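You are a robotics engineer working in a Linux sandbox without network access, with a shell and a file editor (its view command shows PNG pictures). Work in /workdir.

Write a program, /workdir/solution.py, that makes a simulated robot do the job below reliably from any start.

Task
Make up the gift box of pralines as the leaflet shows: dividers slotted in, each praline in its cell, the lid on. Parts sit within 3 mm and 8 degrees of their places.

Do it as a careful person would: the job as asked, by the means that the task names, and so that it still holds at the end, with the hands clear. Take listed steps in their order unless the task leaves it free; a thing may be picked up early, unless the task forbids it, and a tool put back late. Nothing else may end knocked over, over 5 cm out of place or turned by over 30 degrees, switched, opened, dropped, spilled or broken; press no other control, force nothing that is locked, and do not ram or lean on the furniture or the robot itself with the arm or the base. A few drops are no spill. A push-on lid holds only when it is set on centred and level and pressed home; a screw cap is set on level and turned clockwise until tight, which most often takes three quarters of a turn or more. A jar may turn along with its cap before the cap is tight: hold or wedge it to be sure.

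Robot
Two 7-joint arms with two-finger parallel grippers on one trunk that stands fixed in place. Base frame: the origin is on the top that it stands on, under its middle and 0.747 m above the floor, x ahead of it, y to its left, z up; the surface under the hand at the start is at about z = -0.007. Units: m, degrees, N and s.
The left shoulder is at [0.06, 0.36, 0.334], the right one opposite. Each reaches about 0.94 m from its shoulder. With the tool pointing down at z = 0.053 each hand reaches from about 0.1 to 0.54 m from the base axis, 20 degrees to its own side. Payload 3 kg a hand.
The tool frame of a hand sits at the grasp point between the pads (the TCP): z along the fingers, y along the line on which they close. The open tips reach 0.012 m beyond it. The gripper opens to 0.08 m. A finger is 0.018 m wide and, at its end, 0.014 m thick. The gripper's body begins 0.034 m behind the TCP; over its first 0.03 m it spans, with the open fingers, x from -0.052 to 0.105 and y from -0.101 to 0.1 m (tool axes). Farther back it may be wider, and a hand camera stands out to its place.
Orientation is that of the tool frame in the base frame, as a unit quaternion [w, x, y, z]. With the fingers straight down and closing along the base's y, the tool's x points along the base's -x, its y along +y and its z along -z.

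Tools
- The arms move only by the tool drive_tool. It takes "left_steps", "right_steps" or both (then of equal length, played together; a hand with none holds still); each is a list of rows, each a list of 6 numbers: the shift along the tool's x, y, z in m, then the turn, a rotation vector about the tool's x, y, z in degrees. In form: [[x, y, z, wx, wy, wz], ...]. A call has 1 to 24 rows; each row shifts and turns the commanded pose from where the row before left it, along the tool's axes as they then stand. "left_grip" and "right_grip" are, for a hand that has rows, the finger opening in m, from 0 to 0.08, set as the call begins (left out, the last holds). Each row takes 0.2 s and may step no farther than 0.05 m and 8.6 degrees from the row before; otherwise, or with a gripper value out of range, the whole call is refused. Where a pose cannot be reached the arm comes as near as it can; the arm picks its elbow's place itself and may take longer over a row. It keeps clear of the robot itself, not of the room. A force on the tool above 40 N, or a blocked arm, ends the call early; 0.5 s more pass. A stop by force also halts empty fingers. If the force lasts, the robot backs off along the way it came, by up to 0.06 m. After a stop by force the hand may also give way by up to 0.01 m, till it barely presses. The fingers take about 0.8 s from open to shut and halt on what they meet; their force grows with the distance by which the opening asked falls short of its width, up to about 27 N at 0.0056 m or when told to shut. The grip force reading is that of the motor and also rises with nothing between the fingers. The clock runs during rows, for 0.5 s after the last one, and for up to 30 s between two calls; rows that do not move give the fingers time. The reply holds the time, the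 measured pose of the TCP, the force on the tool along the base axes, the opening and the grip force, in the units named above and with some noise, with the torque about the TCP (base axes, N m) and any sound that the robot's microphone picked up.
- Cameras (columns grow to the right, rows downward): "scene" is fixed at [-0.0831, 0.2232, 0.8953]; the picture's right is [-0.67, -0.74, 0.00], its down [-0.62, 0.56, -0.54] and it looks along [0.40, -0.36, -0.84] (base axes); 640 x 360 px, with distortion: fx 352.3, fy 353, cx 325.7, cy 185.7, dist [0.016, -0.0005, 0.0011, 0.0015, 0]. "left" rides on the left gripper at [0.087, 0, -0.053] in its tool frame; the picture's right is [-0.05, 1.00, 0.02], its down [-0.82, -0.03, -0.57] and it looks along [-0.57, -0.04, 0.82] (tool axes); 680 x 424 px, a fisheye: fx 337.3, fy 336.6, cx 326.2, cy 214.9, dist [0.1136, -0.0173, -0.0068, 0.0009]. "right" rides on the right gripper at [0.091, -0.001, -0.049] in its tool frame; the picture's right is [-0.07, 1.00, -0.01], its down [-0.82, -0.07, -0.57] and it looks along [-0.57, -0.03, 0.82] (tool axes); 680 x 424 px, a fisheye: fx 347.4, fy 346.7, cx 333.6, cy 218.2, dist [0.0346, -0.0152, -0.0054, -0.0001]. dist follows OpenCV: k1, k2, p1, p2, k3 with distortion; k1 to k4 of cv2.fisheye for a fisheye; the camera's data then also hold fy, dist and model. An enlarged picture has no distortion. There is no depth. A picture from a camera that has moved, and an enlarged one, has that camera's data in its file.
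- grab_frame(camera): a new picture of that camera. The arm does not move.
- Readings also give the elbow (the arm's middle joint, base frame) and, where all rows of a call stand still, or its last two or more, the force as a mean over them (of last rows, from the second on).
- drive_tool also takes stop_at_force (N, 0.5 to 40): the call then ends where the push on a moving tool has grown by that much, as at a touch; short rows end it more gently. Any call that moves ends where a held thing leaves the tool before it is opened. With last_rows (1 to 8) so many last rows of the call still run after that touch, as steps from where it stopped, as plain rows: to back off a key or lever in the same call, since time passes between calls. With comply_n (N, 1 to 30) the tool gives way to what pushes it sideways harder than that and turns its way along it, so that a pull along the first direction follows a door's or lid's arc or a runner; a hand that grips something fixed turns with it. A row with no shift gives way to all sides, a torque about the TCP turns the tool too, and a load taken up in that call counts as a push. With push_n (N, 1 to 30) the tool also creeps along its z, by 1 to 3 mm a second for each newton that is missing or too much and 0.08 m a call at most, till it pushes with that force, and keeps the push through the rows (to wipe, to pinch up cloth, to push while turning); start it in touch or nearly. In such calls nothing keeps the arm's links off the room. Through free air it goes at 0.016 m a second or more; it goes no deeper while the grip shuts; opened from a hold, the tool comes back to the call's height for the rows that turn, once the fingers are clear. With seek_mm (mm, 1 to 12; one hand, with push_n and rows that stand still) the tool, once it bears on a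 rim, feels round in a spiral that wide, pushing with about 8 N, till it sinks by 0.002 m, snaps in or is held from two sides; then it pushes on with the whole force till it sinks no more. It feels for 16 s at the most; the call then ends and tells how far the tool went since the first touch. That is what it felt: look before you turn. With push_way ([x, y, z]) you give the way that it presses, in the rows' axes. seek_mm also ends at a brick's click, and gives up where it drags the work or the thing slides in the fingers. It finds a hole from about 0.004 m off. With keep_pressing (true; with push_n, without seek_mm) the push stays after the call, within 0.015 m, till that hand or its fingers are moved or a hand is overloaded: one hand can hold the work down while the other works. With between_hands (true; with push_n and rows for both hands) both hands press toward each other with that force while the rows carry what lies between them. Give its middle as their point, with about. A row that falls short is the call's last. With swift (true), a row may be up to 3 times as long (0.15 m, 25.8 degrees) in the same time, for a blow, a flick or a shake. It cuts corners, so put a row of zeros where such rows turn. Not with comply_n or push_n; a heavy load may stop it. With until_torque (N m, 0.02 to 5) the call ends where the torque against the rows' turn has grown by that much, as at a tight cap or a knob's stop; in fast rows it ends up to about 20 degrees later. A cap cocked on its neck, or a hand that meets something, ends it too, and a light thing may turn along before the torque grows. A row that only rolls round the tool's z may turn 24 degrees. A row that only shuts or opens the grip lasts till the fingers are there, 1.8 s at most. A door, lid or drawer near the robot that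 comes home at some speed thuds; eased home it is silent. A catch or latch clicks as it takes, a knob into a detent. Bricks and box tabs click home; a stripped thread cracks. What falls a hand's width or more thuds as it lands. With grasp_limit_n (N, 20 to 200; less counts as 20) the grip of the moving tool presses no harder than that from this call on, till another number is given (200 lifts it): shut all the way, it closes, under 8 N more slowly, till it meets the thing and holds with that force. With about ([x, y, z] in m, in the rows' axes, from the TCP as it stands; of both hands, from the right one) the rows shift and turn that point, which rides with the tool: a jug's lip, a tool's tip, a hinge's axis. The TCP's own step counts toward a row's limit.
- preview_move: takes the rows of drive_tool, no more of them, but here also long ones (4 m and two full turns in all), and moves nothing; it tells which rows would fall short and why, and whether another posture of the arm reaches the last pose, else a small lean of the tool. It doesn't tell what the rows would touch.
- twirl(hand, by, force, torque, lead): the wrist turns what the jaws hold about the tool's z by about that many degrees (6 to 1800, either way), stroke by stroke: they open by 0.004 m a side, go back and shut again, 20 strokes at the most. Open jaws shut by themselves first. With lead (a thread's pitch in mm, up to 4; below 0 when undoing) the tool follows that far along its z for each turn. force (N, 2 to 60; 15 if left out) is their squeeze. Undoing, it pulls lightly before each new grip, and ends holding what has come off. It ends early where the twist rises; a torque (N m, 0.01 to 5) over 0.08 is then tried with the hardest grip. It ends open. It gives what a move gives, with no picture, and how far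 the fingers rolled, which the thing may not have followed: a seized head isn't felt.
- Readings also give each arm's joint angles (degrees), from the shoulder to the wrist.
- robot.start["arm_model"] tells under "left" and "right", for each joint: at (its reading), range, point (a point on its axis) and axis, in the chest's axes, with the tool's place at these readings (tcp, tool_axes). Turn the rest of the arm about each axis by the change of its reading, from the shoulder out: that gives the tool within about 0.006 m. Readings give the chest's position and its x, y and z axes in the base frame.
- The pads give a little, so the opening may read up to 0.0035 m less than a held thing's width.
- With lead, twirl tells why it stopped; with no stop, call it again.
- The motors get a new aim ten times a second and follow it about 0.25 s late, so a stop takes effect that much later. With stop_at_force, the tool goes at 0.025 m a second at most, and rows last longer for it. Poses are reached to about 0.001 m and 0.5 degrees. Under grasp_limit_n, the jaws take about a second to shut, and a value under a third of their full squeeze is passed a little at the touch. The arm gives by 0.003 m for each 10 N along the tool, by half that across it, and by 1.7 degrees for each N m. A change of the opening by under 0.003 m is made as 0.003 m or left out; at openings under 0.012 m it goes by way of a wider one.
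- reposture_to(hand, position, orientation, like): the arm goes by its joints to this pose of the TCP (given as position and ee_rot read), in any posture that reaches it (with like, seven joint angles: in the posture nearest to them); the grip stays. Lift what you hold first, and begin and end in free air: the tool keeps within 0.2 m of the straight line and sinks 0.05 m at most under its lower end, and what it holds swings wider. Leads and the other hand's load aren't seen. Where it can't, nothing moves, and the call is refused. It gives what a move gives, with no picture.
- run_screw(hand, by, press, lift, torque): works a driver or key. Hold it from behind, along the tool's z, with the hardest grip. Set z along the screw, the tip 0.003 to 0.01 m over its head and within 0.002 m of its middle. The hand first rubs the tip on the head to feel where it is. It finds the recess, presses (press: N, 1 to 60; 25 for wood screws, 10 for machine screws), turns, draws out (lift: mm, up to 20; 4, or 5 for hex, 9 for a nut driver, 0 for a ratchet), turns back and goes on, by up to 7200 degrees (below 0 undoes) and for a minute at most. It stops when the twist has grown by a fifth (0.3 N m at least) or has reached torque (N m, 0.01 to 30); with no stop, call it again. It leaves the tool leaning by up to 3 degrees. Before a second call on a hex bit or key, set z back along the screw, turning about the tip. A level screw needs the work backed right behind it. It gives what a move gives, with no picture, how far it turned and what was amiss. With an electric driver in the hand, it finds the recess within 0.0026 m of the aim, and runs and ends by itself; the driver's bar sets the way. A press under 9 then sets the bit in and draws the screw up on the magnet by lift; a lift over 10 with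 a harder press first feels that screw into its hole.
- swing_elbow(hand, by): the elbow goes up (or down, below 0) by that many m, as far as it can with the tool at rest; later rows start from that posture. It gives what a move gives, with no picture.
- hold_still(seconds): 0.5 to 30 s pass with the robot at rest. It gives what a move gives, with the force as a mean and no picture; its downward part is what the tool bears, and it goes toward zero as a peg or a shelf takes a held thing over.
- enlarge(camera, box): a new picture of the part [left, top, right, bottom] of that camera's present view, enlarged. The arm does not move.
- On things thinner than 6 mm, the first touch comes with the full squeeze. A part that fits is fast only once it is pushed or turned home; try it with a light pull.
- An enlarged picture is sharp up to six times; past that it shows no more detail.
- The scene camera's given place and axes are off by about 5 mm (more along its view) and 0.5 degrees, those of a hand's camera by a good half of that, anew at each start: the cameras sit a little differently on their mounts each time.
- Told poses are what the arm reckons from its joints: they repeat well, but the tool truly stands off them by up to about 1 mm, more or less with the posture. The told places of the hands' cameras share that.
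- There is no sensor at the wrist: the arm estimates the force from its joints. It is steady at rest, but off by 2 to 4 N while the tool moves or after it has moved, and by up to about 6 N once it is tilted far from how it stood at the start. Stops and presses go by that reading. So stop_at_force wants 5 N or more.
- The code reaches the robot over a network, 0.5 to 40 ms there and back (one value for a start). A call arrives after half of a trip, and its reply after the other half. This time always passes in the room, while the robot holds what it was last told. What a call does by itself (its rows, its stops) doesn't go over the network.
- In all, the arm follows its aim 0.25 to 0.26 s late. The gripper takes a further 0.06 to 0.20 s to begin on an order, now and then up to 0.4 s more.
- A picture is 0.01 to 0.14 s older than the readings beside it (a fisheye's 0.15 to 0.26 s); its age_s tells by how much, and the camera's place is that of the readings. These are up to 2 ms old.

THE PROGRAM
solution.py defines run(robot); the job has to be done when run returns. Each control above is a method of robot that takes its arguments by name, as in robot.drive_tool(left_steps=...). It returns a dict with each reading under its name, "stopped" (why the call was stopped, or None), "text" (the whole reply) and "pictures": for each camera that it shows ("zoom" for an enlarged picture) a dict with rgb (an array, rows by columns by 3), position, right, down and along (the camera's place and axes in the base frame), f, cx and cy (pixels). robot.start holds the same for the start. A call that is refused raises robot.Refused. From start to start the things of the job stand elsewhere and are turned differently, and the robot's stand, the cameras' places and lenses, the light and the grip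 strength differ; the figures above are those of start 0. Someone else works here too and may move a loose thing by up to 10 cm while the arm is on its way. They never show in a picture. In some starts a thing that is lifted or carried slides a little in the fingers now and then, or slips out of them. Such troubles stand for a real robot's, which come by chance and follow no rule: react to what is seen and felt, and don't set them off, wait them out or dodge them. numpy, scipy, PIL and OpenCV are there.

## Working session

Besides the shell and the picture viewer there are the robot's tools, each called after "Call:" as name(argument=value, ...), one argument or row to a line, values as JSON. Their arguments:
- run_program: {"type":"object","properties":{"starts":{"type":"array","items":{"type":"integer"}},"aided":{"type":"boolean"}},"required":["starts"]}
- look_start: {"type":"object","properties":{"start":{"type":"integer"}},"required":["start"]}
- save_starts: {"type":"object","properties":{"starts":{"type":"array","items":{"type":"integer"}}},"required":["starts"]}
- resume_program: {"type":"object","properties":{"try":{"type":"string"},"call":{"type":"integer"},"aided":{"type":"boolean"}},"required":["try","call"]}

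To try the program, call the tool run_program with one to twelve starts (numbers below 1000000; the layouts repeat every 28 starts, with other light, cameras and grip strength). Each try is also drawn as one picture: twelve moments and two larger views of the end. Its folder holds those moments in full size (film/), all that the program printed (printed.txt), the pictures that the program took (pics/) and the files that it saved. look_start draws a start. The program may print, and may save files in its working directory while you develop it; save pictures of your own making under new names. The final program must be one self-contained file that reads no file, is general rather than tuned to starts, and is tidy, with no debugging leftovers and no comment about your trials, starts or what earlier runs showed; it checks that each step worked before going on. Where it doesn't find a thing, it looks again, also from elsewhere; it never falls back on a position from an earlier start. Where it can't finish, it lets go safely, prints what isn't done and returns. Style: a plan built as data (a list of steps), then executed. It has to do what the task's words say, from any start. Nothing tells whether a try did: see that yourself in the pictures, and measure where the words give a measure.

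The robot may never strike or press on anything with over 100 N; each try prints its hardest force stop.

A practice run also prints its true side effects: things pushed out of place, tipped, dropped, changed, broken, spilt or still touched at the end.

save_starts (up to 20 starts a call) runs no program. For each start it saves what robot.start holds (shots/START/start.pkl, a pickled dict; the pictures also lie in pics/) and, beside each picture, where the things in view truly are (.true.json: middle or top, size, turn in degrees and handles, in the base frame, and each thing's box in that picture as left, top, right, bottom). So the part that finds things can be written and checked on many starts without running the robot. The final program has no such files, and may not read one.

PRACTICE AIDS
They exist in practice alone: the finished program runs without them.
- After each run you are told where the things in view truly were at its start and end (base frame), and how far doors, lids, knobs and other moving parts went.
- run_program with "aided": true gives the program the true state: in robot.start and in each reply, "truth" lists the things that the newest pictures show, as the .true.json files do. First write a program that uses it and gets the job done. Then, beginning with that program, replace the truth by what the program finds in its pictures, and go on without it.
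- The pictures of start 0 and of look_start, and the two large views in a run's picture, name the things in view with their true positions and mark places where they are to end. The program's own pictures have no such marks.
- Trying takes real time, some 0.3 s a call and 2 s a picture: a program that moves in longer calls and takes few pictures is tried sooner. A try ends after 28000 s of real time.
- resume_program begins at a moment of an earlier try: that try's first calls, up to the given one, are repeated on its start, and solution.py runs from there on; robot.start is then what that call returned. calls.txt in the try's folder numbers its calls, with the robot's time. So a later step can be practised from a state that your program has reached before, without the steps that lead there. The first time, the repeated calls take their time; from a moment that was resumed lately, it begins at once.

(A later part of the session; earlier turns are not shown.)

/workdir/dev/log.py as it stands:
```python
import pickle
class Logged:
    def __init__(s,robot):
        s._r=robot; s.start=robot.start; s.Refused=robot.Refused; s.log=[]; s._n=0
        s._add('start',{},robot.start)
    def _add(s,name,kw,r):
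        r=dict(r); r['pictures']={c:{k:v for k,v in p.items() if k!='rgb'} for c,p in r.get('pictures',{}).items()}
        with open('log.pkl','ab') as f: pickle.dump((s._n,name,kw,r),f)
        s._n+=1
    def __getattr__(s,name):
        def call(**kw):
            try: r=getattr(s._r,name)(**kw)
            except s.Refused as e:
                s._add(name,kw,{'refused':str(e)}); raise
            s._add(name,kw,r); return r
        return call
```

```bash
cd /workdir; ls; wc -l src/*.py dev/*.py; cat mk.sh; cat src/a_geom.py src/b_shot.py
```

```text
dev
mk.sh
pics
runs
shots
solution.py
src
start0
v
    93 src/a_geom.py
    75 src/b_shot.py
   149 src/c_track.py
   108 src/d_shapes.py
    68 src/e_find.py
   184 src/f_arm.py
   120 src/g_hand.py
    29 src/h_plan.py
   374 src/i_job.py
    37 dev/base.py
    12 dev/calls.py
    45 dev/e1.py
    27 dev/e2.py
     4 dev/ed.py
    21 dev/fit_box.py
    22 dev/fit_box2.py
    21 dev/fit_pad.py
    44 dev/fit_things.py
    61 dev/hook.py
    65 dev/kin.py
    52 dev/lib.py
    16 dev/log.py
    19 dev/mont.py
    36 dev/off.py
    20 dev/ov.py
    12 dev/pics.py
    24 dev/probe_body.py
    16 dev/probe_fine.py
    28 dev/probe_grip.py
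    23 dev/probe_grip2.py
     6 dev/probe_play.py
    10 dev/probe_prev.py
    23 dev/refus.py
    12 dev/rel.py
    24 dev/replay.py
   148 dev/survey_probe.py
    17 dev/t1.py
    23 dev/t2.py
    27 dev/t3.py
     4 dev/t_a.py
    12 dev/t_body.py
    42 dev/t_dry.py
    23 dev/t_gap.py
    30 dev/t_reach.py
    28 dev/t_survey.py
    17 dev/x.py
     3 dev/y.py
  2254 total
cd /workdir; cat src/*.py > solution.py; if [ "$1" != final ]; then cat dev/log.py dev/hook.py >> solution.py; fi; python -m pyflakes solution.py 2>/dev/null; python -c "import ast;ast.parse(open('solution.py').read())"
"""Make up the gift box of pralines: dividers slotted in, pralines in their cells, the lid on."""
import itertools
from collections import namedtuple

import cv2
import numpy as np
from scipy.linalg import block_diag
from scipy.spatial.transform import Rotation

MM = 0.001


# ---------------------------------------------------------------- poses (4 x 4 matrices)

def dot(a, b):
    return np.einsum("...i,...i->...", a, b)


def length(v):
    return np.sqrt(dot(v, v))


def unit(v):
    return v / np.maximum(length(v), 1e-12)[..., None]


def spin(axis, degrees):
    a = np.radians(np.asarray(degrees, float))
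    i, j = (axis + 1) % 3, (axis + 2) % 3
    m = np.zeros(a.shape + (3, 3))
    m[..., axis, axis] = 1
    m[..., i, i] = m[..., j, j] = np.cos(a)
    m[..., j, i] = np.sin(a)
    m[..., i, j] = -np.sin(a)
    return m


def frame(place=(0, 0, 0), axes=np.eye(3)):
    pose = np.eye(4)
    pose[:3, :3], pose[:3, 3] = axes, place
    return pose


def flat(x, y, z, yaw=0.0):
    return frame((x, y, z), spin(2, yaw))


def turned(axis, degrees):
    return frame(axes=spin(axis, degrees))


def nudge(step):
    """The pose of a shift (m) and a rotation vector (degrees)."""
    return frame(step[:3], cv2.Rodrigues(np.radians(np.asarray(step[3:6], float)))[0])


def step_of(pose):
    return np.r_[pose[:3, 3], Rotation.from_matrix(pose[:3, :3]).as_rotvec(degrees=True)]


def inverse(pose):
    return frame(-pose[:3, :3].T @ pose[:3, 3], pose[:3, :3].T)


def carry(pose, points):
    return np.asarray(points) @ pose[:3, :3].T + pose[:3, 3]


def raised(pose, height):
    return frame((0, 0, height)) @ pose


def yaw_of(pose):
    return np.degrees(np.arctan2(pose[1, 0], pose[0, 0]))


def tilt_of(pose):
    return np.degrees(np.arccos(np.clip(pose[2, 2], -1, 1)))


def apart(a, b):
    """Distance and angle between two poses."""
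    step = step_of(inverse(a) @ b)
    return length(step[:3]), length(step[3:])


def differ(a, b, distance, angle):
    return np.greater(apart(a, b), (distance, angle)).any()


DOWN = turned(1, 180)


# ---------------------------------------------------------------- pictures

TONES = np.array([[0.33, 1.0, 0.5], [0.5, -1.0, 0.5], [0.17, 0.0, -1.0]], np.float32)
BRIGHT, RED, YELLOW = np.eye(3)
ANY = np.zeros(3)


def pierced(eye, points, blocks):
    """Which of the sight lines from the eye to the points pass through a block [low, high]."""
    hit = np.zeros(points.shape[:-1], bool)
    sight = points - eye
    limit = 1 - 0.6 * MM / length(sight)
    pace = 1 / np.where(sight == 0, 1e-12, sight)
    for low, high in blocks:
        a, b = (low - eye) * pace, (high - eye) * pace
        enter, leave = np.minimum(a, b).max(-1), np.maximum(a, b).min(-1)
        hit |= (enter < leave) & (leave > 0) & (enter < limit)
    return hit


def gripper_blocks(opening):
    finger = np.array([[[-11, -1, -8], [11, 16, 14]], [[-11, 5, -20], [11, 30, -4]],
                       [[-13, 15, -36], [13, 48, -14]]]) * MM + [0, opening / 2, 0]
    return np.vstack([finger, finger * [1, -1, 1], np.array([[[-52, -101, -64], [34, 101, -32]]]) * MM])


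def told_camera(picture):
    axes = np.column_stack([picture[k] for k in ("right", "down", "along")])
    return frame(picture["position"], Rotation.from_matrix(axes).as_matrix())


class Shot:
    """A picture as log brightness, redness and yellowness, with its camera and what blocks its view."""

    def __init__(self, picture, tool, mount, opening):
        self.camera = tool @ mount
        self.eye, self.tool, self.opening = self.camera[:3, 3], tool, opening
        self.focal = np.array([picture["f"], picture.get("fy", picture["f"])])
        self.middle = np.array([picture["cx"], picture["cy"]])
        self.fisheye = picture.get("dist")
        self.smooth = cv2.GaussianBlur(np.asarray(picture["rgb"], np.float32), (0, 0), 0.6)
        self.tones = np.log(self.smooth + 25) @ TONES
        self.screens = [(tool, gripper_blocks(opening))]

    def pixels(self, points):
        local = carry(inverse(self.camera), points)
        if self.fisheye is None:
            return local[..., :2] / np.maximum(local[..., 2:], 1e-3) * self.focal + self.middle
        angle = np.minimum(np.arctan2(length(local[..., :2]), local[..., 2]), 1.5)
        bent = angle * np.polyval([*self.fisheye[::-1], 1], angle ** 2)
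        return unit(local[..., :2]) * bent[..., None] * self.focal + self.middle

    def sample(self, pixels, image=None):
        image = self.tones if image is None else image
        grid = pixels.astype(np.float32).reshape(len(pixels), -1, 2)
        values = cv2.remap(image, grid, None, cv2.INTER_CUBIC, borderMode=cv2.BORDER_REPLICATE)
        return values.reshape(pixels.shape[:-1] + image.shape[2:])

    def sees(self, points, screens=()):
        pixels = self.pixels(points)
        seen = ((pixels > 3) & (pixels < np.array(self.tones.shape[1::-1]) - 4)).all(-1)
        seen &= unit(points - self.eye) @ self.camera[:3, 2] > 0.55
        for pose, blocks in [*self.screens, *screens]:
            back = inverse(pose)
            seen[seen] = ~pierced(carry(back, self.eye), carry(back, points[seen]), blocks)
        return seen

    def plan(self, low, high, z, pitch):
        """The picture laid on a level plane: its points, their tones and which of them are seen."""
        x, y = np.meshgrid(np.arange(low[0], high[0], pitch), np.arange(low[1], high[1], pitch))
        points = np.stack([x, y, np.full_like(x, z)], -1)
        spread = 0.35 * pitch * self.focal[0] / max(self.eye[2] - z, 0.05)
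        return points, self.sample(self.pixels(points), cv2.GaussianBlur(self.tones, (0, 0), spread)), self.sees(points)
```

```bash
cd /workdir; cat src/c_track.py src/d_shapes.py
```

```text
# ---------------------------------------------------------------- fitting shapes to pictures
# A shape is a function of the eye's place that gives short pieces of edge, one a row: the piece's
# middle, its run, and the tone that is greater on its left as the eye sees it.

Fit = namedtuple("Fit", "pose scale score share doubt marks")


def edges(corners, tone, closed=False, pitch=4 * MM):
    corners = np.asarray(corners, float)
    pieces = []
    for a, b in zip(corners, np.roll(corners, -1, 0) if closed else corners[1:]):
        count = max(1, round(length(b - a) / pitch))
        middles = a + np.outer((np.arange(count) + 0.5) / count, b - a)
        pieces.append(np.hstack([middles, np.tile(np.r_[(b - a) / count, tone], (count, 1))]))
    return np.vstack(pieces)


def outline(eye, corners, tone, pitch=4 * MM):
    """The outline of a convex body, with the body on its left."""
    along = unit(corners.mean(0) - eye)
    right = unit(np.cross(along, [0.31, 0.95, 0.02]))
    sight = corners - eye
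    view = np.column_stack([sight @ right, sight @ np.cross(along, right)]) / np.maximum(sight @ along, MM)[:, None]
    order = cv2.convexHull(1000 * view.astype(np.float32), clockwise=True, returnPoints=False)[:, 0]
    return edges(corners[order], tone, True, pitch)


def rectangle(x, y, z):
    return np.array([[x, y, z], [-x, y, z], [-x, -y, z], [x, -y, z]])


def corners_of(block):
    return np.array(list(itertools.product(*np.transpose(block))))


def unhidden(eye, pieces, blocks):
    return pieces[~pierced(eye, pieces[:, :3], blocks)]


def moved(shape, pose):
    """A shape that lies at a pose in another frame."""
    def pieces_at(eye):
        pieces = shape(carry(inverse(pose), eye))
        return np.hstack([carry(pose, pieces[:, :3]), pieces[:, 3:6] @ pose[:3, :3].T, pieces[:, 6:]])
    return pieces_at


def toned(steps, tones):
    """How far steps in tone go the expected way; where none is expected, any way counts."""
    return np.where(tones.any(-1), dot(steps, tones), 0.7 * length(steps))


def edge_profiles(shot, middles, runs, tones, reach):
    """Edge strength across each piece (0 but at its peaks) and the peaks' offsets, in pixels."""
    normals = unit(runs[:, ::-1] * [1, -1])
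    across = np.arange(-reach - 2, reach + 3)
    grid = middles[:, None] + across[:, None] * normals[:, None]
    colour = sum(shot.sample(grid + k * runs[:, None], shot.smooth) for k in (-0.375, -0.125, 0.125, 0.375)) / 4
    slope = ((colour[:, 2:] - colour[:, :-2]) / (cv2.GaussianBlur(colour, (17, 1), 4)[:, 1:-1] + 25)) @ TONES
    step = toned(slope, tones[:, None])
    before, here, after = step[:, :-2], step[:, 1:-1], step[:, 2:]
    peak = (here > before) & (here >= after) & (here > 0)
    offsets = across[2:-2] + np.where(peak, 0.5 * (after - before) / np.maximum(2 * here - before - after, 1e-6), 0)
    return normals, np.where(peak, here ** 2 / (here ** 2 + 0.05 ** 2), 0), offsets


def likeliest_move(shot, middles, runs, flow, tones):
    """A narrowing random search for the move, in standard deviations, that lays most pieces on edges."""
    dice = np.random.default_rng(0)
    some = dice.permutation(len(middles))[:200]
    middles, flow, tones = middles[some], flow[some], tones[some]
    normals = unit(runs[some, ::-1] * [1, -1]).astype(np.float32)
    span = np.sqrt(dot(flow, flow).sum(1).mean())
    best, spread = np.zeros((1, 7)), 1.3
    while spread * span > 1.5:
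        width = max(0.8, 0.12 * spread * span)
        soft = cv2.GaussianBlur(shot.tones, (0, 0), 0.7 * width)
        moves = np.vstack([best, best[dice.integers(len(best), size=1200)] + spread * dice.normal(size=(1200, 7))])
        places = (middles + np.tensordot(moves, flow, (1, 1))).astype(np.float32)
        left, right = (cv2.remap(soft, places + np.float32(k) * normals, None, cv2.INTER_LINEAR, borderMode=cv2.BORDER_REPLICATE)
                       for k in (width, -width))
        step = toned(left - right, tones)
        merit = (step / (np.abs(step) + 0.15)).mean(1) - 0.001 * dot(moves, moves)
        best, spread = moves[np.argsort(-merit)[:25]], 0.62 * spread
    return best[0]


def track(shot, shape, pose, scale, slack, screens=()):
    """Fit a shape near a pose; slack is the doubt in its shift (m), its turn (degrees) and its scale."""
    slack, move = np.asarray(slack, float), np.zeros(7)

    def placed(points, move):
        return carry(pose @ nudge(move * slack), points * scale * (1 + move[6] * slack[6]))

    for stage in range(3):
        pieces = shape(carry(inverse(pose @ nudge(move * slack)), shot.eye) / scale)
        seen = shot.sees(placed(pieces[:, :3], move), screens)
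        pieces = pieces[seen]
        if len(pieces) < 8:
            return Fit(pose, scale, 0.0, 0.0, slack, None)
        points, tones = pieces[:, :3], pieces[:, 6:].astype(np.float32)
        middles = shot.pixels(placed(points, move))
        runs = 10 * (shot.pixels(placed(points + 0.1 * pieces[:, 3:6], move)) - middles)
        flow = 100 * np.stack([shot.pixels(placed(points, move + 0.01 * e)) - middles for e in np.eye(7)], 1)
        if stage == 0:
            move = likeliest_move(shot, middles, runs, flow, tones)
            continue
        normals, strength, offsets = edge_profiles(shot, middles, runs, tones, 10)
        rates, change = dot(flow, normals[:, None]), np.zeros(7)
        for width in (3.0, 2.5, 2.0, 1.5, 1.2, 1.2)[stage - 1:]:
            support = strength * np.exp(-0.5 * ((offsets - (rates @ change)[:, None]) / width) ** 2)
            weights, found = support.max(1), offsets[np.arange(len(pieces)), support.argmax(1)]
            stiffness = rates.T @ (0.3 * weights[:, None] * rates) + np.eye(7)
            change = np.linalg.solve(stiffness, rates.T @ (0.3 * weights * found) - move)
        move = move + change
    return Fit(pose @ nudge(move * slack), scale * (1 + move[6] * slack[6]), weights.mean(), seen.mean(),
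               slack * np.sqrt(np.diag(np.linalg.inv(stiffness))), (points, middles + found[:, None] * normals, normals, weights))


def search(shot, stencil, z, around, span, yaws=range(0, 180, 4)):
    """Likely level poses of a thing from its top view: stencil lists (x0, x1, y0, y1, yellowness) in mm."""
    pitch, half = 3 * MM, 56
    points, tones, seen = shot.plan(np.subtract(around[:2], span + half * pitch), np.add(around[:2], span + half * pitch), z, pitch)
    if seen.sum() < 500:
        return []
    seen = seen.astype(np.float32)
    image = (tones[..., 2] - np.median(tones[seen > 0, 2])) * seen
    y, x = np.mgrid[-3 * half:3 * half + 1, -3 * half:3 * half + 1]
    drawn = np.zeros(x.shape + (2,), np.float32)
    for x0, x1, y0, y1, value in stencil:
        drawn[(x >= x0) & (x <= x1) & (y >= y0) & (y <= y1)] = value, 1
    drawn = cv2.GaussianBlur(drawn, (0, 0), 2.5)

    def summed(a, b):
        return cv2.matchTemplate(a, np.ascontiguousarray(b), cv2.TM_CCORR)

    found = []
    for yaw in yaws:
        copy = cv2.warpAffine(drawn, cv2.getRotationMatrix2D((3 * half, 3 * half), -yaw, 1), x.shape)[::3, ::3]
        pattern, area = copy[..., 0], copy[..., 1]
        count = np.maximum(summed(seen, area), 1)
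        a, b = summed(image, area) / count, summed(seen, pattern) / count
        spread = np.abs(summed(image ** 2, area) / count - a * a) * np.abs(summed(seen, pattern ** 2) / count - b * b)
        likeness = (summed(image, pattern) / count - a * b) / np.sqrt(spread + 0.0005) * (count / area.sum()) ** 0.3
        _, merit, _, (column, row) = cv2.minMaxLoc(likeness)
        found.append((merit, *points[row + half, column + half, :2], yaw))
    return sorted(found, reverse=True)


# ---------------------------------------------------------------- the things, at their usual size
# A thing's frame lies under its middle, with x along its length. Their common scale is measured.

def block(x, y, low, high):
    return np.array([[-x, -y, low], [x, y, high]]) * MM


def both_ways(blocks):
    return np.vstack([blocks, blocks * [-1, -1, 1]])


RIM, FLOOR, CELL = 17.2 * MM, 3.6 * MM, 40 * MM
FLANGE, WALL = block(130.6, 50.7, 0, 3.5), block(126.5, 46.6, 3.5, 16.7)
BOX_SIDES = both_ways(np.array([[[120, -46, 3], [126, 46, 16.5]], [[-126, 40, 3], [126, 46, 16.5]]]) * MM)
BOX_STENCIL = [(-145, 145, -64, 64, 0), (-128, 128, -48, 48, 1), (-118, 118, -38, 38, 0.2)]
LONG, SHORT = block(123.15, 1.5, 0, 13.3), block(43.25, 1.5, 0, 13.3)
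BOARD = block(118.5, 66, 0, 7.4)
RACK_SEATS = [flat(0, 54.6 * MM, 7.4 * MM)] + [flat(k * 38.1 * MM, -18.2 * MM, 7.4 * MM, 90) for k in range(-2, 3)]
RACK_STENCIL = [(-135, 135, -82, 82, 0), (-118, 118, -66, 66, 0.4)]
LID = block(130.5, 50.4, 0, 32.4)
KNOT, BOW = block(12, 6, 33.4, 51), block(11, 39, 33.4, 54.5)
LID_STENCIL = [(-150, 150, -70, 70, 1), (-132, 132, -52, 52, 0), (-11, 11, -52, 52, 1.2)]
TRAY_FLOOR = 4 * MM
PRALINE = block(13, 13, 0, 25.7)
LEAFLET_FACE = turned(0, 60)
LEAFLET = np.array([[-200, 0, -4], [200, 287, 0]]) * MM


def box_outline(eye):
    lip = edges(rectangle(119.9, 40, 16.7) * MM, -YELLOW, True)
    return np.vstack([outline(eye, corners_of(WALL), YELLOW),
                      unhidden(eye, outline(eye, corners_of(FLANGE), -YELLOW), [WALL]),
                      lip[np.cross(lip[:, 3:6], eye - lip[:, :3])[:, 2] < 0],
                      unhidden(eye, edges(rectangle(119.65, 39.75, 4.2) * MM, -YELLOW, True), BOX_SIDES)])


def box_shape(eye):
    """From nearby the box also shows a dark seam between its wall and its liner."""
    return np.vstack([box_outline(eye), edges(rectangle(124.55, 44.6, 17.2) * MM, -BRIGHT, True),
                      edges(rectangle(123.7, 43.7, 16.85) * MM, BRIGHT, True)])


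def divider_shape(body):
    """Its outline, and the upper edges of its ends and notches, which look darker than its top."""
    x, y, z = body[1]
    bevel, faces = (1.5 * MM, [x, 78 * MM, 38 * MM, -2 * MM]) if body is LONG else (0, [x])
    corners = np.vstack([rectangle(x, y, 0), rectangle(x, y, z - bevel), rectangle(x - bevel, y, z)])

    def shape(eye):
        return np.vstack([outline(eye, corners, YELLOW, 2 * MM), *(
            edges([[side * face, side * k * y, z - bevel] for k in (0.8, -0.8)], -BRIGHT, pitch=0.4 * MM)
            for face in faces for side in (1, -1) if 4 * MM < side * eye[0] - face < 2 * eye[2])])
    return shape


def rack_shape(filled):
    dividers = [moved(divider_shape(SHORT if k else LONG), RACK_SEATS[k]) for k in filled]
    return lambda eye: np.vstack([outline(eye, corners_of(BOARD), ANY), *(shape(eye)[::2] for shape in dividers)])


def rack_stencil(filled):
    bars = [np.sort(carry(RACK_SEATS[k], SHORT if k else LONG), 0) / MM for k in filled]
    return RACK_STENCIL + [(low[0] - 1, high[0] + 1, low[1] - 1, high[1] + 1, 1) for low, high in bars]


def lid_shape(eye):
    band = np.array([[10.8, -50.4, 1], [10.8, -50.4, 32.4], [10.8, -44, 32.4]]) * MM
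    ribbon = np.vstack([edges(band * [x, y, 1], x * y * RED, pitch=2 * MM) for x in (1, -1) for y in (1, -1)])
    return np.vstack([unhidden(eye, outline(eye, corners_of(LID), -0.6 * (YELLOW + BRIGHT)), [BOW]),
                      unhidden(eye, ribbon, [LID, BOW])])


def rings(*sizes):
    a = np.radians(np.arange(0, 360, 12))
    return np.vstack([np.column_stack([r * np.cos(a), r * np.sin(a), np.full_like(a, z)]) for r, z in sizes]) * MM


# A flavour's tones against the white of the fingers, then those of its topping against the rest.
FLAVOURS = {"white": (0.04, 0.01, 0.07, -0.98, 0.11, 0.16), "dark": (-1.3, 0.15, 0.14, 1.13, -0.02, 0.31),
            "pistachio": (-0.32, -0.12, 0.46, -0.43, -0.08, 0.09), "cherry": (-1.22, 1.17, 0.49, 0, 0, 0),
            "orange": (-0.43, 0.44, 0.67, -0.77, 0.09, -0.03), "milk": (-0.8, 0.38, 0.36, 0.9, -0.36, -0.3)}
CUP, SWEET, TOPPING = rings((12, 0), (13.9, 9)), rings((12.45, 9), (12.45, 19.1), (7.8, 23)), rings((3.55, 25))


def praline_shape(topping=ANY):
    def shape(eye):
        pieces = [unhidden(eye, outline(eye, CUP, -BRIGHT), [block(9, 9, 10, 23)]), outline(eye, SWEET, ANY)]
        return np.vstack(pieces + ([] if topping is None else [outline(eye, TOPPING, topping)[::2]]))
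    return shape


def leaflet_shape(eye):
    drawings = [(-145, 180, -11), (-48, 180, -11), (48, 177, -11), (145, 178, -11), (-48, 54, -11), (48, 65, -11), (145, 60, 0)]
    return np.vstack([edges(carry(LEAFLET_FACE @ flat(0, 143.5 * MM, 0), rectangle(200, 143.5, 0) * MM), BRIGHT - YELLOW, True, 15 * MM),
                      *(edges(carry(LEAFLET_FACE @ flat(x * MM, y * MM, 0, yaw), rectangle(42, 17, 0) * MM), -BRIGHT, True, 12 * MM)
                        for x, y, yaw in drawings)])


def pads_shape(opening):
    lines = [([[8.85, 9.6, -5.67], [8.85, 9.6, 9.54], [8.85, 1, 9.54]], -BRIGHT),
             ([[8.85, 13.1, 9.54], [8.85, 10.1, 9.54]], BRIGHT),
             ([[8.85, 1, -5.67], [8.85, 7.5, -5.67]], ANY),
             ([[-8.85, 1, -5.67], [-8.85, 7.5, -5.67]], ANY),
             ([[-8.85, 8.74, -5.67], [8.85, 8.74, -5.67]], -BRIGHT)]
    pad = np.vstack([edges(np.array(line) * MM + [0, opening / 2, 0], tone, pitch=0.7 * MM) for line, tone in lines])
    return lambda eye: np.vstack([pad, pad * [1, -1, 1, -1, 1, -1, 1, 1, 1]])
```

```bash
cd /workdir; cat src/e_find.py src/f_arm.py src/g_hand.py src/h_plan.py
```

```text
# ---------------------------------------------------------------- finding things anew

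def best_of(fits):
    return max(fits, key=lambda fit: fit.score * np.sqrt(fit.share), default=Fit(None, 1.0, 0.0, 0.0, None, None))


def is_good(fit, score):
    return fit.score > score and fit.share > 0.6


def find_flat(shot, stencil, shape, height, table, scale, around, span, full_turn=False):
    """The best fit of a level thing anywhere within span of a place."""
    guesses = []
    for _, x, y, yaw in search(shot, stencil, table + height, around, span, range(0, 360 if full_turn else 180, 4)):
        guess = flat(x, y, table, yaw)
        if len(guesses) < 3 and all(differ(guess, other, 0.02, 15) for other in guesses):
            guesses.append(guess)
    return best_of(track(shot, shape, guess, scale, [0.004, 0.004, 0.004, 0.3, 0.3, 2, 0.02]) for guess in guesses)


def find_leaflet(shot, table):
    fits = [track(shot, leaflet_shape, flat(x, y, table, yaw), 1.05, [0.04, 0.04, 0, 0, 0, 9, 0.04])
            for x in (0.38, 0.52) for y in np.arange(-0.42, 0.15, 0.09) for yaw in (-72, -93, -115)]
    fits = sorted(fits, key=lambda fit: -fit.score * fit.share)[:4]
    return best_of(track(shot, leaflet_shape, fit.pose, fit.scale, [0.015, 0.015, 0.003, 0.3, 0.3, 4, 0.07]) for fit in fits)


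def round_spots(shot, z, around, span):
    """Places on a level plane that have edges all round at a praline's radius."""
    points, tones, seen = shot.plan(np.subtract(around[:2], span), np.add(around[:2], span), z, 2 * MM)
    slopes = [cv2.Sobel(tones, -1, *axis) for axis in ((1, 0), (0, 1))]
    merit = np.zeros(seen.shape)
    for a in np.radians(np.arange(0, 360, 22.5)):
        step = length(np.cos(a) * slopes[0] + np.sin(a) * slopes[1])
        edge = cv2.dilate(seen * step ** 2 / (step ** 2 + 0.5), np.ones((3, 3)))
        merit += np.roll(edge, np.rint([-6.5 * np.sin(a), -6.5 * np.cos(a)]).astype(int), (0, 1)) / 16
    merit = cv2.GaussianBlur(merit, (0, 0), 1)
    peaks = (merit == cv2.dilate(merit, np.ones((15, 15)))) & (merit > 0.5) & seen
    return points[peaks][np.argsort(-merit[peaks])][:30]


def flavour_of(shot, fit):
    """The flavour whose colours are nearest to a praline's, and how far off they are."""
    fingers = np.array([[8.85 * MM, side * (shot.opening / 2 + y * MM), z * MM]
                        for side in (1, -1) for y, z in ((12, -4), (12, 0), (12, 4), (14, -9), (18, -14))])
    white, shoulder, top = (np.median(shot.sample(shot.pixels(points)), 0) for points in (
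        carry(shot.tool, fingers), carry(fit.pose, fit.scale * rings((6.5, 23.3), (9, 22), (11, 20.2))),
        carry(fit.pose, fit.scale * rings((0.7, 25.4), (1.6, 25.4)))))
    misses = {}
    for flavour, tones in FLAVOURS.items():
        spread = [0.22, 0.06, 0.1, 0.15, 0.08, 0.1] + np.abs(tones) * [0, 0.2, 0.25, 0.1, 0.1, 0.2]
        spread[3:] += 0 if tones[3] else 0.5
        misses[flavour] = length((np.r_[shoulder - white, top - shoulder] - tones) / spread)
    return min(misses.items(), key=lambda item: item[1])


def find_pralines(shot, floor, scale, around, span):
    """Standing pralines as (sureness, flavour, pose)."""
    found = []
    for x, y, _ in round_spots(shot, floor + 12 * MM, around, span):
        fit = best_of(track(shot, praline_shape(topping), flat(x, y, floor), scale, [0.003, 0.003, 0.001, 0, 0, 0, 0.01])
                      for topping in (ANY, None))
        flavour, miss = flavour_of(shot, fit)
        if fit.score - 0.07 * miss > 0.45 and fit.share > 0.7:
            found.append((fit.score - 0.07 * miss, flavour, fit.pose))
    return found


# ---------------------------------------------------------------- the arms' postures and paths

SHOULDER = np.array([0.06, -0.36, 0.334])
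UPPER, CRANK, FORE, WRIST, TOOL = 0.316, 0.0825, 0.384, 0.088, 0.207
LIMITS = np.array([[-164, 164], [-99, 99], [-164, 164], [6, 174], [-164, 164], [-33, 179], [-209, 119]], float)
MIRROR = {"right": np.array([1.0, 1, 1]), "left": np.array([1.0, -1, 1])}

# Balls (x, y, z, radius in mm) that cover each link of the right arm, and the robot's fixed parts
# with the berth that the arms' controller keeps from them.
LINK_BALLS = [np.array(balls) * MM for balls in (
    [(0, -80, 0, 60), (0, -30, 0, 60), (0, -40, -60, 60), (0, 0, -120, 60), (0, 0, -170, 60)],
    [(0, 30, 0, 60), (0, 80, 0, 60), (0, 40, 60, 60), (0, 0, 120, 60), (0, 0, 170, 60)],
    [(-82, 0, -100, 60), (-50, 30, -40, 55), (0, 60, 0, 55), (0, 20, 0, 55)],
    [(-80, 0, 95, 60), (0, -20, 0, 55), (0, -60, 0, 55), (-50, -30, 40, 55)],
    [(0, 0, -220, 60), (0, 50, -180, 50), (0, 80, -130, 35), (0, 90, -70, 35), (0, 70, 0, 85)],
    [(0, 0, 0, 50), (-85, 0, 10, 48), (-85, 0, -40, 68)],
    [(0, 0, -135, 47), (0, -70, -120, 25), (90, 0, -56, 20), (55, 0, -75, 15), (-40, 0, -70, 20),
     *((0, y, z, 29) for y in (-75, -40, 0, 40, 75) for z in (-85, -62))])]
FIXED_BALLS = np.array([*((x, y, z, r) for x, z, r in ((55, 40, 112), (60, 100, 97), (-20, 50, 118)) for y in (360, -360)),
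                        (0, 0, 30, 70), (45, 0, 90, 38),
                        *((-11 * k - 8, 0, 120 + 50 * k, 42) for k in range(12))]) * MM
NO_BALLS = np.zeros((0, 4))


def links(side, q):
    """Frames (origin, axes) of the turret, upper arm, elbow, forearm, wrist and tool."""
    q = np.asarray(q, float)
    r1 = spin(2, q[..., 0])
    r2 = r1 @ spin(1, q[..., 1])
    r3 = r2 @ spin(2, q[..., 2])
    r4 = r3 @ spin(1, q[..., 3])
    r5 = r4 @ spin(2, q[..., 4])
    r6 = r5 @ spin(1, q[..., 5])
    r7 = r6 @ spin(2, q[..., 6])
    shoulder = np.broadcast_to(SHOULDER, r1.shape[:-1])
    elbow = shoulder + r3 @ [CRANK, 0, UPPER]
    wrist = elbow + r4 @ [-CRANK, 0, FORE]
    tcp = wrist + r6 @ [-WRIST, 0, TOOL]
    m = MIRROR[side]
    return [(p * m, r * np.outer(m, m)) for p, r in
            ((shoulder, r1), (shoulder, r2), (elbow, r3), (elbow, r4), (wrist, r5), (wrist, r6), (tcp, r7))]


def postures(side, p, r, last):
    """Joint angles [branch, len(last), 7] that give the pose with the given last joints; nan where none."""
    m = MIRROR[side]
    p, r = p * m, r * np.outer(m, m)
    r6 = r @ spin(2, -last)
    reach = p - r6 @ [-WRIST, 0, TOOL] - SHOULDER
    a, b = np.hypot(UPPER, CRANK), np.hypot(FORE, CRANK)
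    found = []
    with np.errstate(invalid="ignore"):
        q4 = np.degrees(np.arccos((dot(reach, reach) - a * a - b * b) / (2 * a * b))
                        + np.arctan2(CRANK, UPPER) + np.arctan2(CRANK, FORE))
        in4 = spin(1, -q4) @ [CRANK, 0, UPPER] + [-CRANK, 0, FORE]
        in6 = np.einsum("...ji,...j->...i", r6, reach)
        for sign in (1, -1):
            q6 = np.degrees(sign * np.arccos(in4[..., 2] / np.hypot(in6[..., 0], in6[..., 2]))
                            - np.arctan2(in6[..., 0], in6[..., 2]))
            in5 = np.einsum("...ij,...j->...i", spin(1, q6), in6)
            q5 = np.degrees(np.arctan2(0, in4[..., 0]) - np.arctan2(in5[..., 1], in5[..., 0]))
            r3 = r6 @ spin(1, -q6) @ spin(2, -q5) @ spin(1, -q4)
            for s in (1, -1):
                q1 = np.degrees(np.arctan2(s * r3[..., 1, 2], s * r3[..., 0, 2]))
                q2 = s * np.degrees(np.arccos(np.clip(r3[..., 2, 2], -1, 1)))
                q3 = np.degrees(np.arctan2(s * r3[..., 2, 1], -s * r3[..., 2, 0]))
                found.append(np.stack([q1, q2, q3, q4, (q5 + 180) % 360 - 180, (q6 + 107) % 360 - 107, last + 0 * q4], -1))
    return np.array(found)


def tool_pose(side, q):
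    return frame(*links(side, q)[-1])


def jacobian(side, q):
    """Shift (m) and turn (rad) of the tool for a radian of each joint."""
    frames = links(side, q)
    columns = []
    for (origin, axes), k in zip(frames, (2, 1, 2, 1, 2, 1, 2)):
        axis = axes[..., k] * (MIRROR[side][1] if k == 2 else 1)
        columns.append(np.concatenate([np.cross(axis, frames[-1][0] - origin), axis], -1))
    return np.stack(columns, -1)


def risen(side, q, height):
    """The postures that the least turning of the joints gives as the tool goes straight up."""
    for _ in range(5):
        q = q + np.degrees(np.linalg.pinv(jacobian(side, q))[..., 2] * height / 5)
    return q


def slack_of(q):
    return np.minimum(q - LIMITS[:, 0], LIMITS[:, 1] - q)


def balls_of(side, q, load=NO_BALLS):
    groups = [*LINK_BALLS[:-1], np.vstack([LINK_BALLS[-1], load * [*MIRROR[side], 1]])]
    middles = [origin[..., None, :] + (group[:, :3] * MIRROR[side]) @ np.swapaxes(axes, -1, -2)
               for (origin, axes), group in zip(links(side, q), groups)]
    return np.concatenate(middles, -2), np.vstack(groups)[:, 3]


class Room:
    """What one arm has to keep clear of: the robot, the table and the blocks (pose, [low, high]) on it."""

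    def __init__(self, side, other_posture, table, blocks, balked=()):
        self.side, self.table, self.balked = side, table, balked
        middles, radii = balls_of("left" if side == "right" else "right", other_posture)
        self.balls = np.vstack([np.column_stack([middles, radii + 0.034]), FIXED_BALLS])
        self.blocks = [(inverse(pose @ frame(body.mean(0))), np.ptp(body, axis=0) / 2) for pose, body in blocks]

    def gaps(self, q, load=NO_BALLS):
        """The free space round each ball of the arm and its load."""
        middles, radii = balls_of(self.side, q, load)
        moving, hand = middles[..., 10:, :], middles[..., 22:, :]
        robot = (length(moving[..., None, :] - self.balls[:, :3]) - self.balls[:, 3]).min(-1)
        own = (length(hand[..., None, :] - middles[..., None, :10, :]) - radii[:10]).min(-1)
        own[..., 4:] -= 0.03
        robot[..., 12:] = np.minimum(robot[..., 12:], own)
        things = moving[..., 2] - self.table
        for back, half in self.blocks:
            beyond = np.abs(carry(back, moving)) - half
            things = np.minimum(things, length(np.maximum(beyond, 0)) + np.minimum(beyond.max(-1), 0))
        return np.minimum(things, robot) - radii[10:]

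    def stances(self, pose, rise):
        """Postures with the tool so far over a pose that can go straight down to it, and their awkwardness."""
        q = postures(self.side, pose[:3, 3], pose[:3, :3], np.arange(-200.0, 112, 4)).reshape(-1, 7)
        q = q[(slack_of(np.nan_to_num(q, nan=999)) > 4).all(1)]
        ends = np.stack([q, risen(self.side, q, rise)])
        slack, gap = slack_of(ends).min(0), self.gaps(ends).min((0, 2))
        agility = np.linalg.svd(jacobian(self.side, ends) * np.repeat([1, 0.3], 3)[:, None], compute_uv=False)[..., -1].min(0)
        cost = (3 * (np.maximum(1 - slack / [30, 25, 30, 12, 30, 20, 25], 0) ** 2).sum(1)
                + 6 * np.maximum(1 - gap / 0.03, 0) ** 2 + 6 * np.maximum(1 - agility / 0.08, 0) ** 2
                + sum(12 * np.exp(-(length(ends[1] - posture) / 45) ** 2) for posture in self.balked))
        fine = (slack.min(1) > 3) & (gap > 0.004) & (agility > 0.025)
        return ends[1, fine], cost[fine]

    def path(self, start, goal, load, attempt):
        """Postures from start to goal that keep the tool's height and lean and stay clear; None if none is found."""
        sweep = length(np.diff(links(self.side, np.linspace(start, goal, 9))[-1][0], axis=0)).sum()
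        count = int(np.clip(max(np.abs(goal - start).max() / 10, sweep / 0.05) + 4 + 2 * attempt, 4, 40))
        share = np.linspace(0, 1, count + 1)[:, None]
        way = start + share * (goal - start)
        way += np.sin(np.pi * share) * np.random.default_rng(attempt).normal(size=7) * 8 * attempt
        ends = np.array([np.r_[tool_pose(self.side, q)[2]] for q in (start, goal)])
        arch = np.sqrt(np.abs(np.sin(np.pi * share))) * [0, 0, 0, max(0.08 * attempt - ends[:, 3].mean(), 0)]
        wanted = (ends[0] + share * (ends[1] - ends[0]) + arch)[1:-1, None]
        given = self.gaps(way[[0, -1]], load).min(0)
        margin = np.minimum(given, 0.045)

        def faults(q):
            place, axes = links(self.side, q)[-1]
            bearing = (np.concatenate([axes[..., 2, :], place[..., 2:]], -1) - wanted) * [20, 20, 20, 150]
            return np.concatenate([bearing, 900 * np.maximum(margin - self.gaps(q, load), 0),
                                   2.5 * np.maximum(8 - slack_of(q), 0)], -1)

        inner = count - 1
        springs = np.kron(2 * np.eye(inner) - np.eye(inner, k=1) - np.eye(inner, k=-1), np.eye(7))
        for _ in range(40):
            tried = faults(way[1:-1, None] + 0.05 * np.eye(8, 7, -1))
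            rates = (tried[:, 1:] - tried[:, :1]) / 0.05
            stiffness = springs + block_diag(*(rates @ np.swapaxes(rates, 1, 2) + 0.3 * np.eye(7)))
            pull = np.diff(way, 2, axis=0) - dot(rates, tried[:, :1])
            step = np.linalg.solve(stiffness, pull.ravel()).reshape(-1, 7)
            way[1:-1] += 0.7 * step * min(1, 12 / np.abs(step).max(initial=1e-9))
            if np.abs(step).max() < 0.3:
                break
        dense = np.vstack([way[:-1] + k * np.diff(way, axis=0) for k in (0.25, 0.5, 0.75, 1)])
        clear = (self.gaps(dense, load) > np.minimum(given - 0.004, 0.022)).all() and slack_of(way[1:]).min() > 2
        return way if clear else None


def corners_on(way):
    """The few postures of a path between which it is nearly straight."""
    first = 0
    for last in range(2, len(way)):
        stretch = way[first:last + 1]
        if np.ptp(stretch, axis=0).max() > 40 or np.abs(stretch - np.linspace(way[first], way[last], len(stretch))).max() > 1:
            first = last - 1
            yield way[first]
    yield way[-1]


# ---------------------------------------------------------------- driving a hand

class Setback(Exception):
    """Something did not go as planned; the step is taken up again."""


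class Hand:
    def __init__(self, robot, side):
        self.robot, self.side = robot, side
        self.held = self.grasp = self.in_hand = None
        self.balked = []
        self.note(robot.start)
        self.aim = self.pose
        self.told_mount = self.mount = inverse(self.pose) @ told_camera(self.picture())

    def note(self, reply):
        w, x, y, z = reply[f"{self.side}_ee_rot"]
        self.pose = frame(reply[f"{self.side}_position"], Rotation.from_quat([x, y, z, w]).as_matrix())
        self.posture = np.array(reply[f"{self.side}_joint angles"], float)
        self.opening, self.squeeze = reply[f"{self.side}_opening"], reply[f"{self.side}_finger_force"]
        self.stopped = reply["stopped"]

    def drive(self, rows, grip=None, **options):
        if grip is not None:
            options[f"{self.side}_grip"] = float(np.clip(grip, 0, 0.08))
        self.note(self.robot.drive_tool(**{f"{self.side}_steps": np.asarray(rows, float).tolist()}, **options))

    def grip(self, opening, **options):
        self.drive(np.zeros((1, 6)), opening, **options)

    def pause(self):
        self.note(self.robot.hold_still(seconds=0.5))

    def pinch(self, width):
        """Hold something soft lightly: close up to it, then to a bare touch, then by the jaws' smallest step."""
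        for opening in width + np.array([3, -0.55, -3.6]) * MM:
            self.grip(opening)

    def is_holding(self):
        return self.opening > 1.5 * MM and self.squeeze > 1.5

    def arrive(self, goal):
        """Rows go on from the commanded pose, which is known better than the measured one unless the arm fell short."""
        self.aim = self.pose if self.stopped or differ(self.pose, goal, 1.3 * MM, 0.7) else goal

    def move(self, *goals, pace=0.02, **options):
        """Go straight through poses, at most pace metres a row; with stop_at_force, a touch may end it."""
        poses = [self.aim]
        for start, goal in zip((self.aim, *goals), goals):
            step = step_of(inverse(start) @ goal)
            count = int(np.ceil(max(length(step[:3]), length(step[3:]) / 300, pace) / pace))
            poses += [start @ nudge(step * (k + 1) / count) for k in range(count)]
        rows = [step_of(inverse(a) @ b) for a, b in zip(poses, poses[1:] + poses[-1:])]
        for some in np.array_split(rows, -(-len(rows) // 24)):
            self.drive(some, **options)
            if self.stopped:
                break
        self.arrive(goals[-1])
        if self.stopped:
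            if "stop_at_force" not in options:
                raise Setback(self.stopped)
        elif differ(self.pose, goals[-1], 0.004, 2.5):
            self.balked.append(self.posture)
            raise Setback(f"the {self.side} hand did not get to its place")

    def travel(self, goal, room):
        """Go by the joints to a posture; close to the robot itself, where that is refused, go by rows."""
        way = next((way for attempt in range(6) if (way := room.path(self.posture, goal, self.load(), attempt)) is not None), None)
        if way is None:
            self.balked.append(goal)
            raise Setback(f"no way was found for the {self.side} arm")
        for q in corners_on(way):
            pose = tool_pose(self.side, q)
            x, y, z, w = Rotation.from_matrix(pose[:3, :3]).as_quat().tolist()
            try:
                self.note(self.robot.reposture_to(hand=self.side, position=pose[:3, 3].tolist(), orientation=[w, x, y, z], like=q.tolist()))
                self.arrive(pose)
            except self.robot.Refused:
                self.move(*(tool_pose(self.side, between) for between in np.linspace(self.posture, q, 4)[1:]))
            if self.stopped:
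                raise Setback(self.stopped)

    def load(self):
        """Balls that cover the fingers and what they hold, in the tool's frame."""
        balls = [(0, side * (self.opening / 2 + y), z, radius)
                 for side in (1, -1) for y, z, radius in ((0.007, 0.002, 0.011), (0.022, -0.02, 0.016))]
        if self.held is not None:
            radius = self.held.body[1, 2] / 2
            spans = [np.linspace(-half, half, 1 + int(half / 0.018)) for half in np.maximum(self.held.body[1, :2] - radius, 0)]
            balls += [(*carry(self.in_hand, (x, y, radius)), radius) for x, y in itertools.product(*spans)]
        return np.array(balls)

    def picture(self, window=None):
        if window is None:
            return self.robot.grab_frame(camera=self.side)["pictures"][self.side]
        return self.robot.enlarge(camera=self.side, box=window)["pictures"]["zoom"]

    def look(self, window=None):
        picture = self.picture(window)
        return Shot(picture, told_camera(picture) @ inverse(self.told_mount), self.mount, self.opening)

    def look_closer(self, shot, points, margin=12):
        """An enlarged picture of the part of the present view that shows the points."""
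        pixels = shot.pixels(points)
        middle, half = (pixels.max(0) + pixels.min(0)) / 2, np.ptp(pixels, axis=0) / 2 + margin
        size = np.array(shot.tones.shape[1::-1])
        low = np.clip(middle - half, 0, size - 40)
        return self.look([int(v) for v in (*low, *np.clip(middle + half, low + 40, size))])

    def calibrate(self):
        """Find where the camera truly sits from where it sees the finger pads."""
        self.grip(0.08)
        pads = pads_shape(self.opening)
        shot = self.look_closer(self.look(), carry(self.pose, pads(None)[:, :3]), 45)
        shot.screens = []
        fit = best_of(track(shot, pads, shot.tool, 1.0, [slack, slack, slack, 0.3, 0.3, 0.3, 0]) for slack in (0.003, 0.004, 0.006))
        if fit.score > 0.7:
            self.mount = inverse(fit.pose) @ shot.camera


# ---------------------------------------------------------------- the plan

# holds: (place along the part, height of the finger tips) in mm; turns, seat_turns: the turns of the
# hand at which the part is taken and set down; gape, width: the opening before the grip and in it.
Kind = namedtuple("Kind", "body shape holds turns seat_turns gape width")
KINDS = {
    "long divider": Kind(LONG, divider_shape(LONG), [(-60, 4), (-80, 4), (-20, 4), (20, 4)], (0, 180), (0, 180), 0.02, 0.003),
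    "short divider": Kind(SHORT, divider_shape(SHORT), [(18, 4), (25, 5), (-18, 4), (-25, 5)], (0, 180), (0, 180), 0.02, 0.003),
    "lid": Kind(LID, lid_shape, [(0, 36)], (90, 270), (0, 180), 0.045, 0.023),
    **{flavour: Kind(PRALINE, praline_shape(np.sign(tones[3]) * BRIGHT if tones[3] else None), [(0, 13.8)],
                     range(0, 360, 20), (45, 135, 225, 315), 0.0335, 0.0249) for flavour, tones in FLAVOURS.items()}}

# The leaflet's view from above, and the order in which it has the pralines put in.
FROM_ABOVE = (("orange", "milk", "pistachio", "cherry", "white", "dark"),
              ("dark", "white", "cherry", "pistachio", "milk", "orange"))
FILLING_ORDER = ("white", "dark", "pistachio", "cherry", "orange", "milk")

Step = namedtuple("Step", "name seat")


def make_plan():
    """The steps in the leaflet's order; a seat is (x, y, z, yaw) in the box's frame."""
    return [Step("long divider", (0, 0, FLOOR, 0)),
            *(Step("short divider", (k * CELL, 0, FLOOR, 90)) for k in range(-2, 3)),
            *(Step(flavour, ((row.index(flavour) - 2.5) * CELL, (0.5 - k) * CELL, FLOOR, 0))
              for flavour in FILLING_ORDER for k, row in enumerate(FROM_ABOVE)),
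            Step("lid", (0, 0, FLANGE[1, 2], 0))]
```

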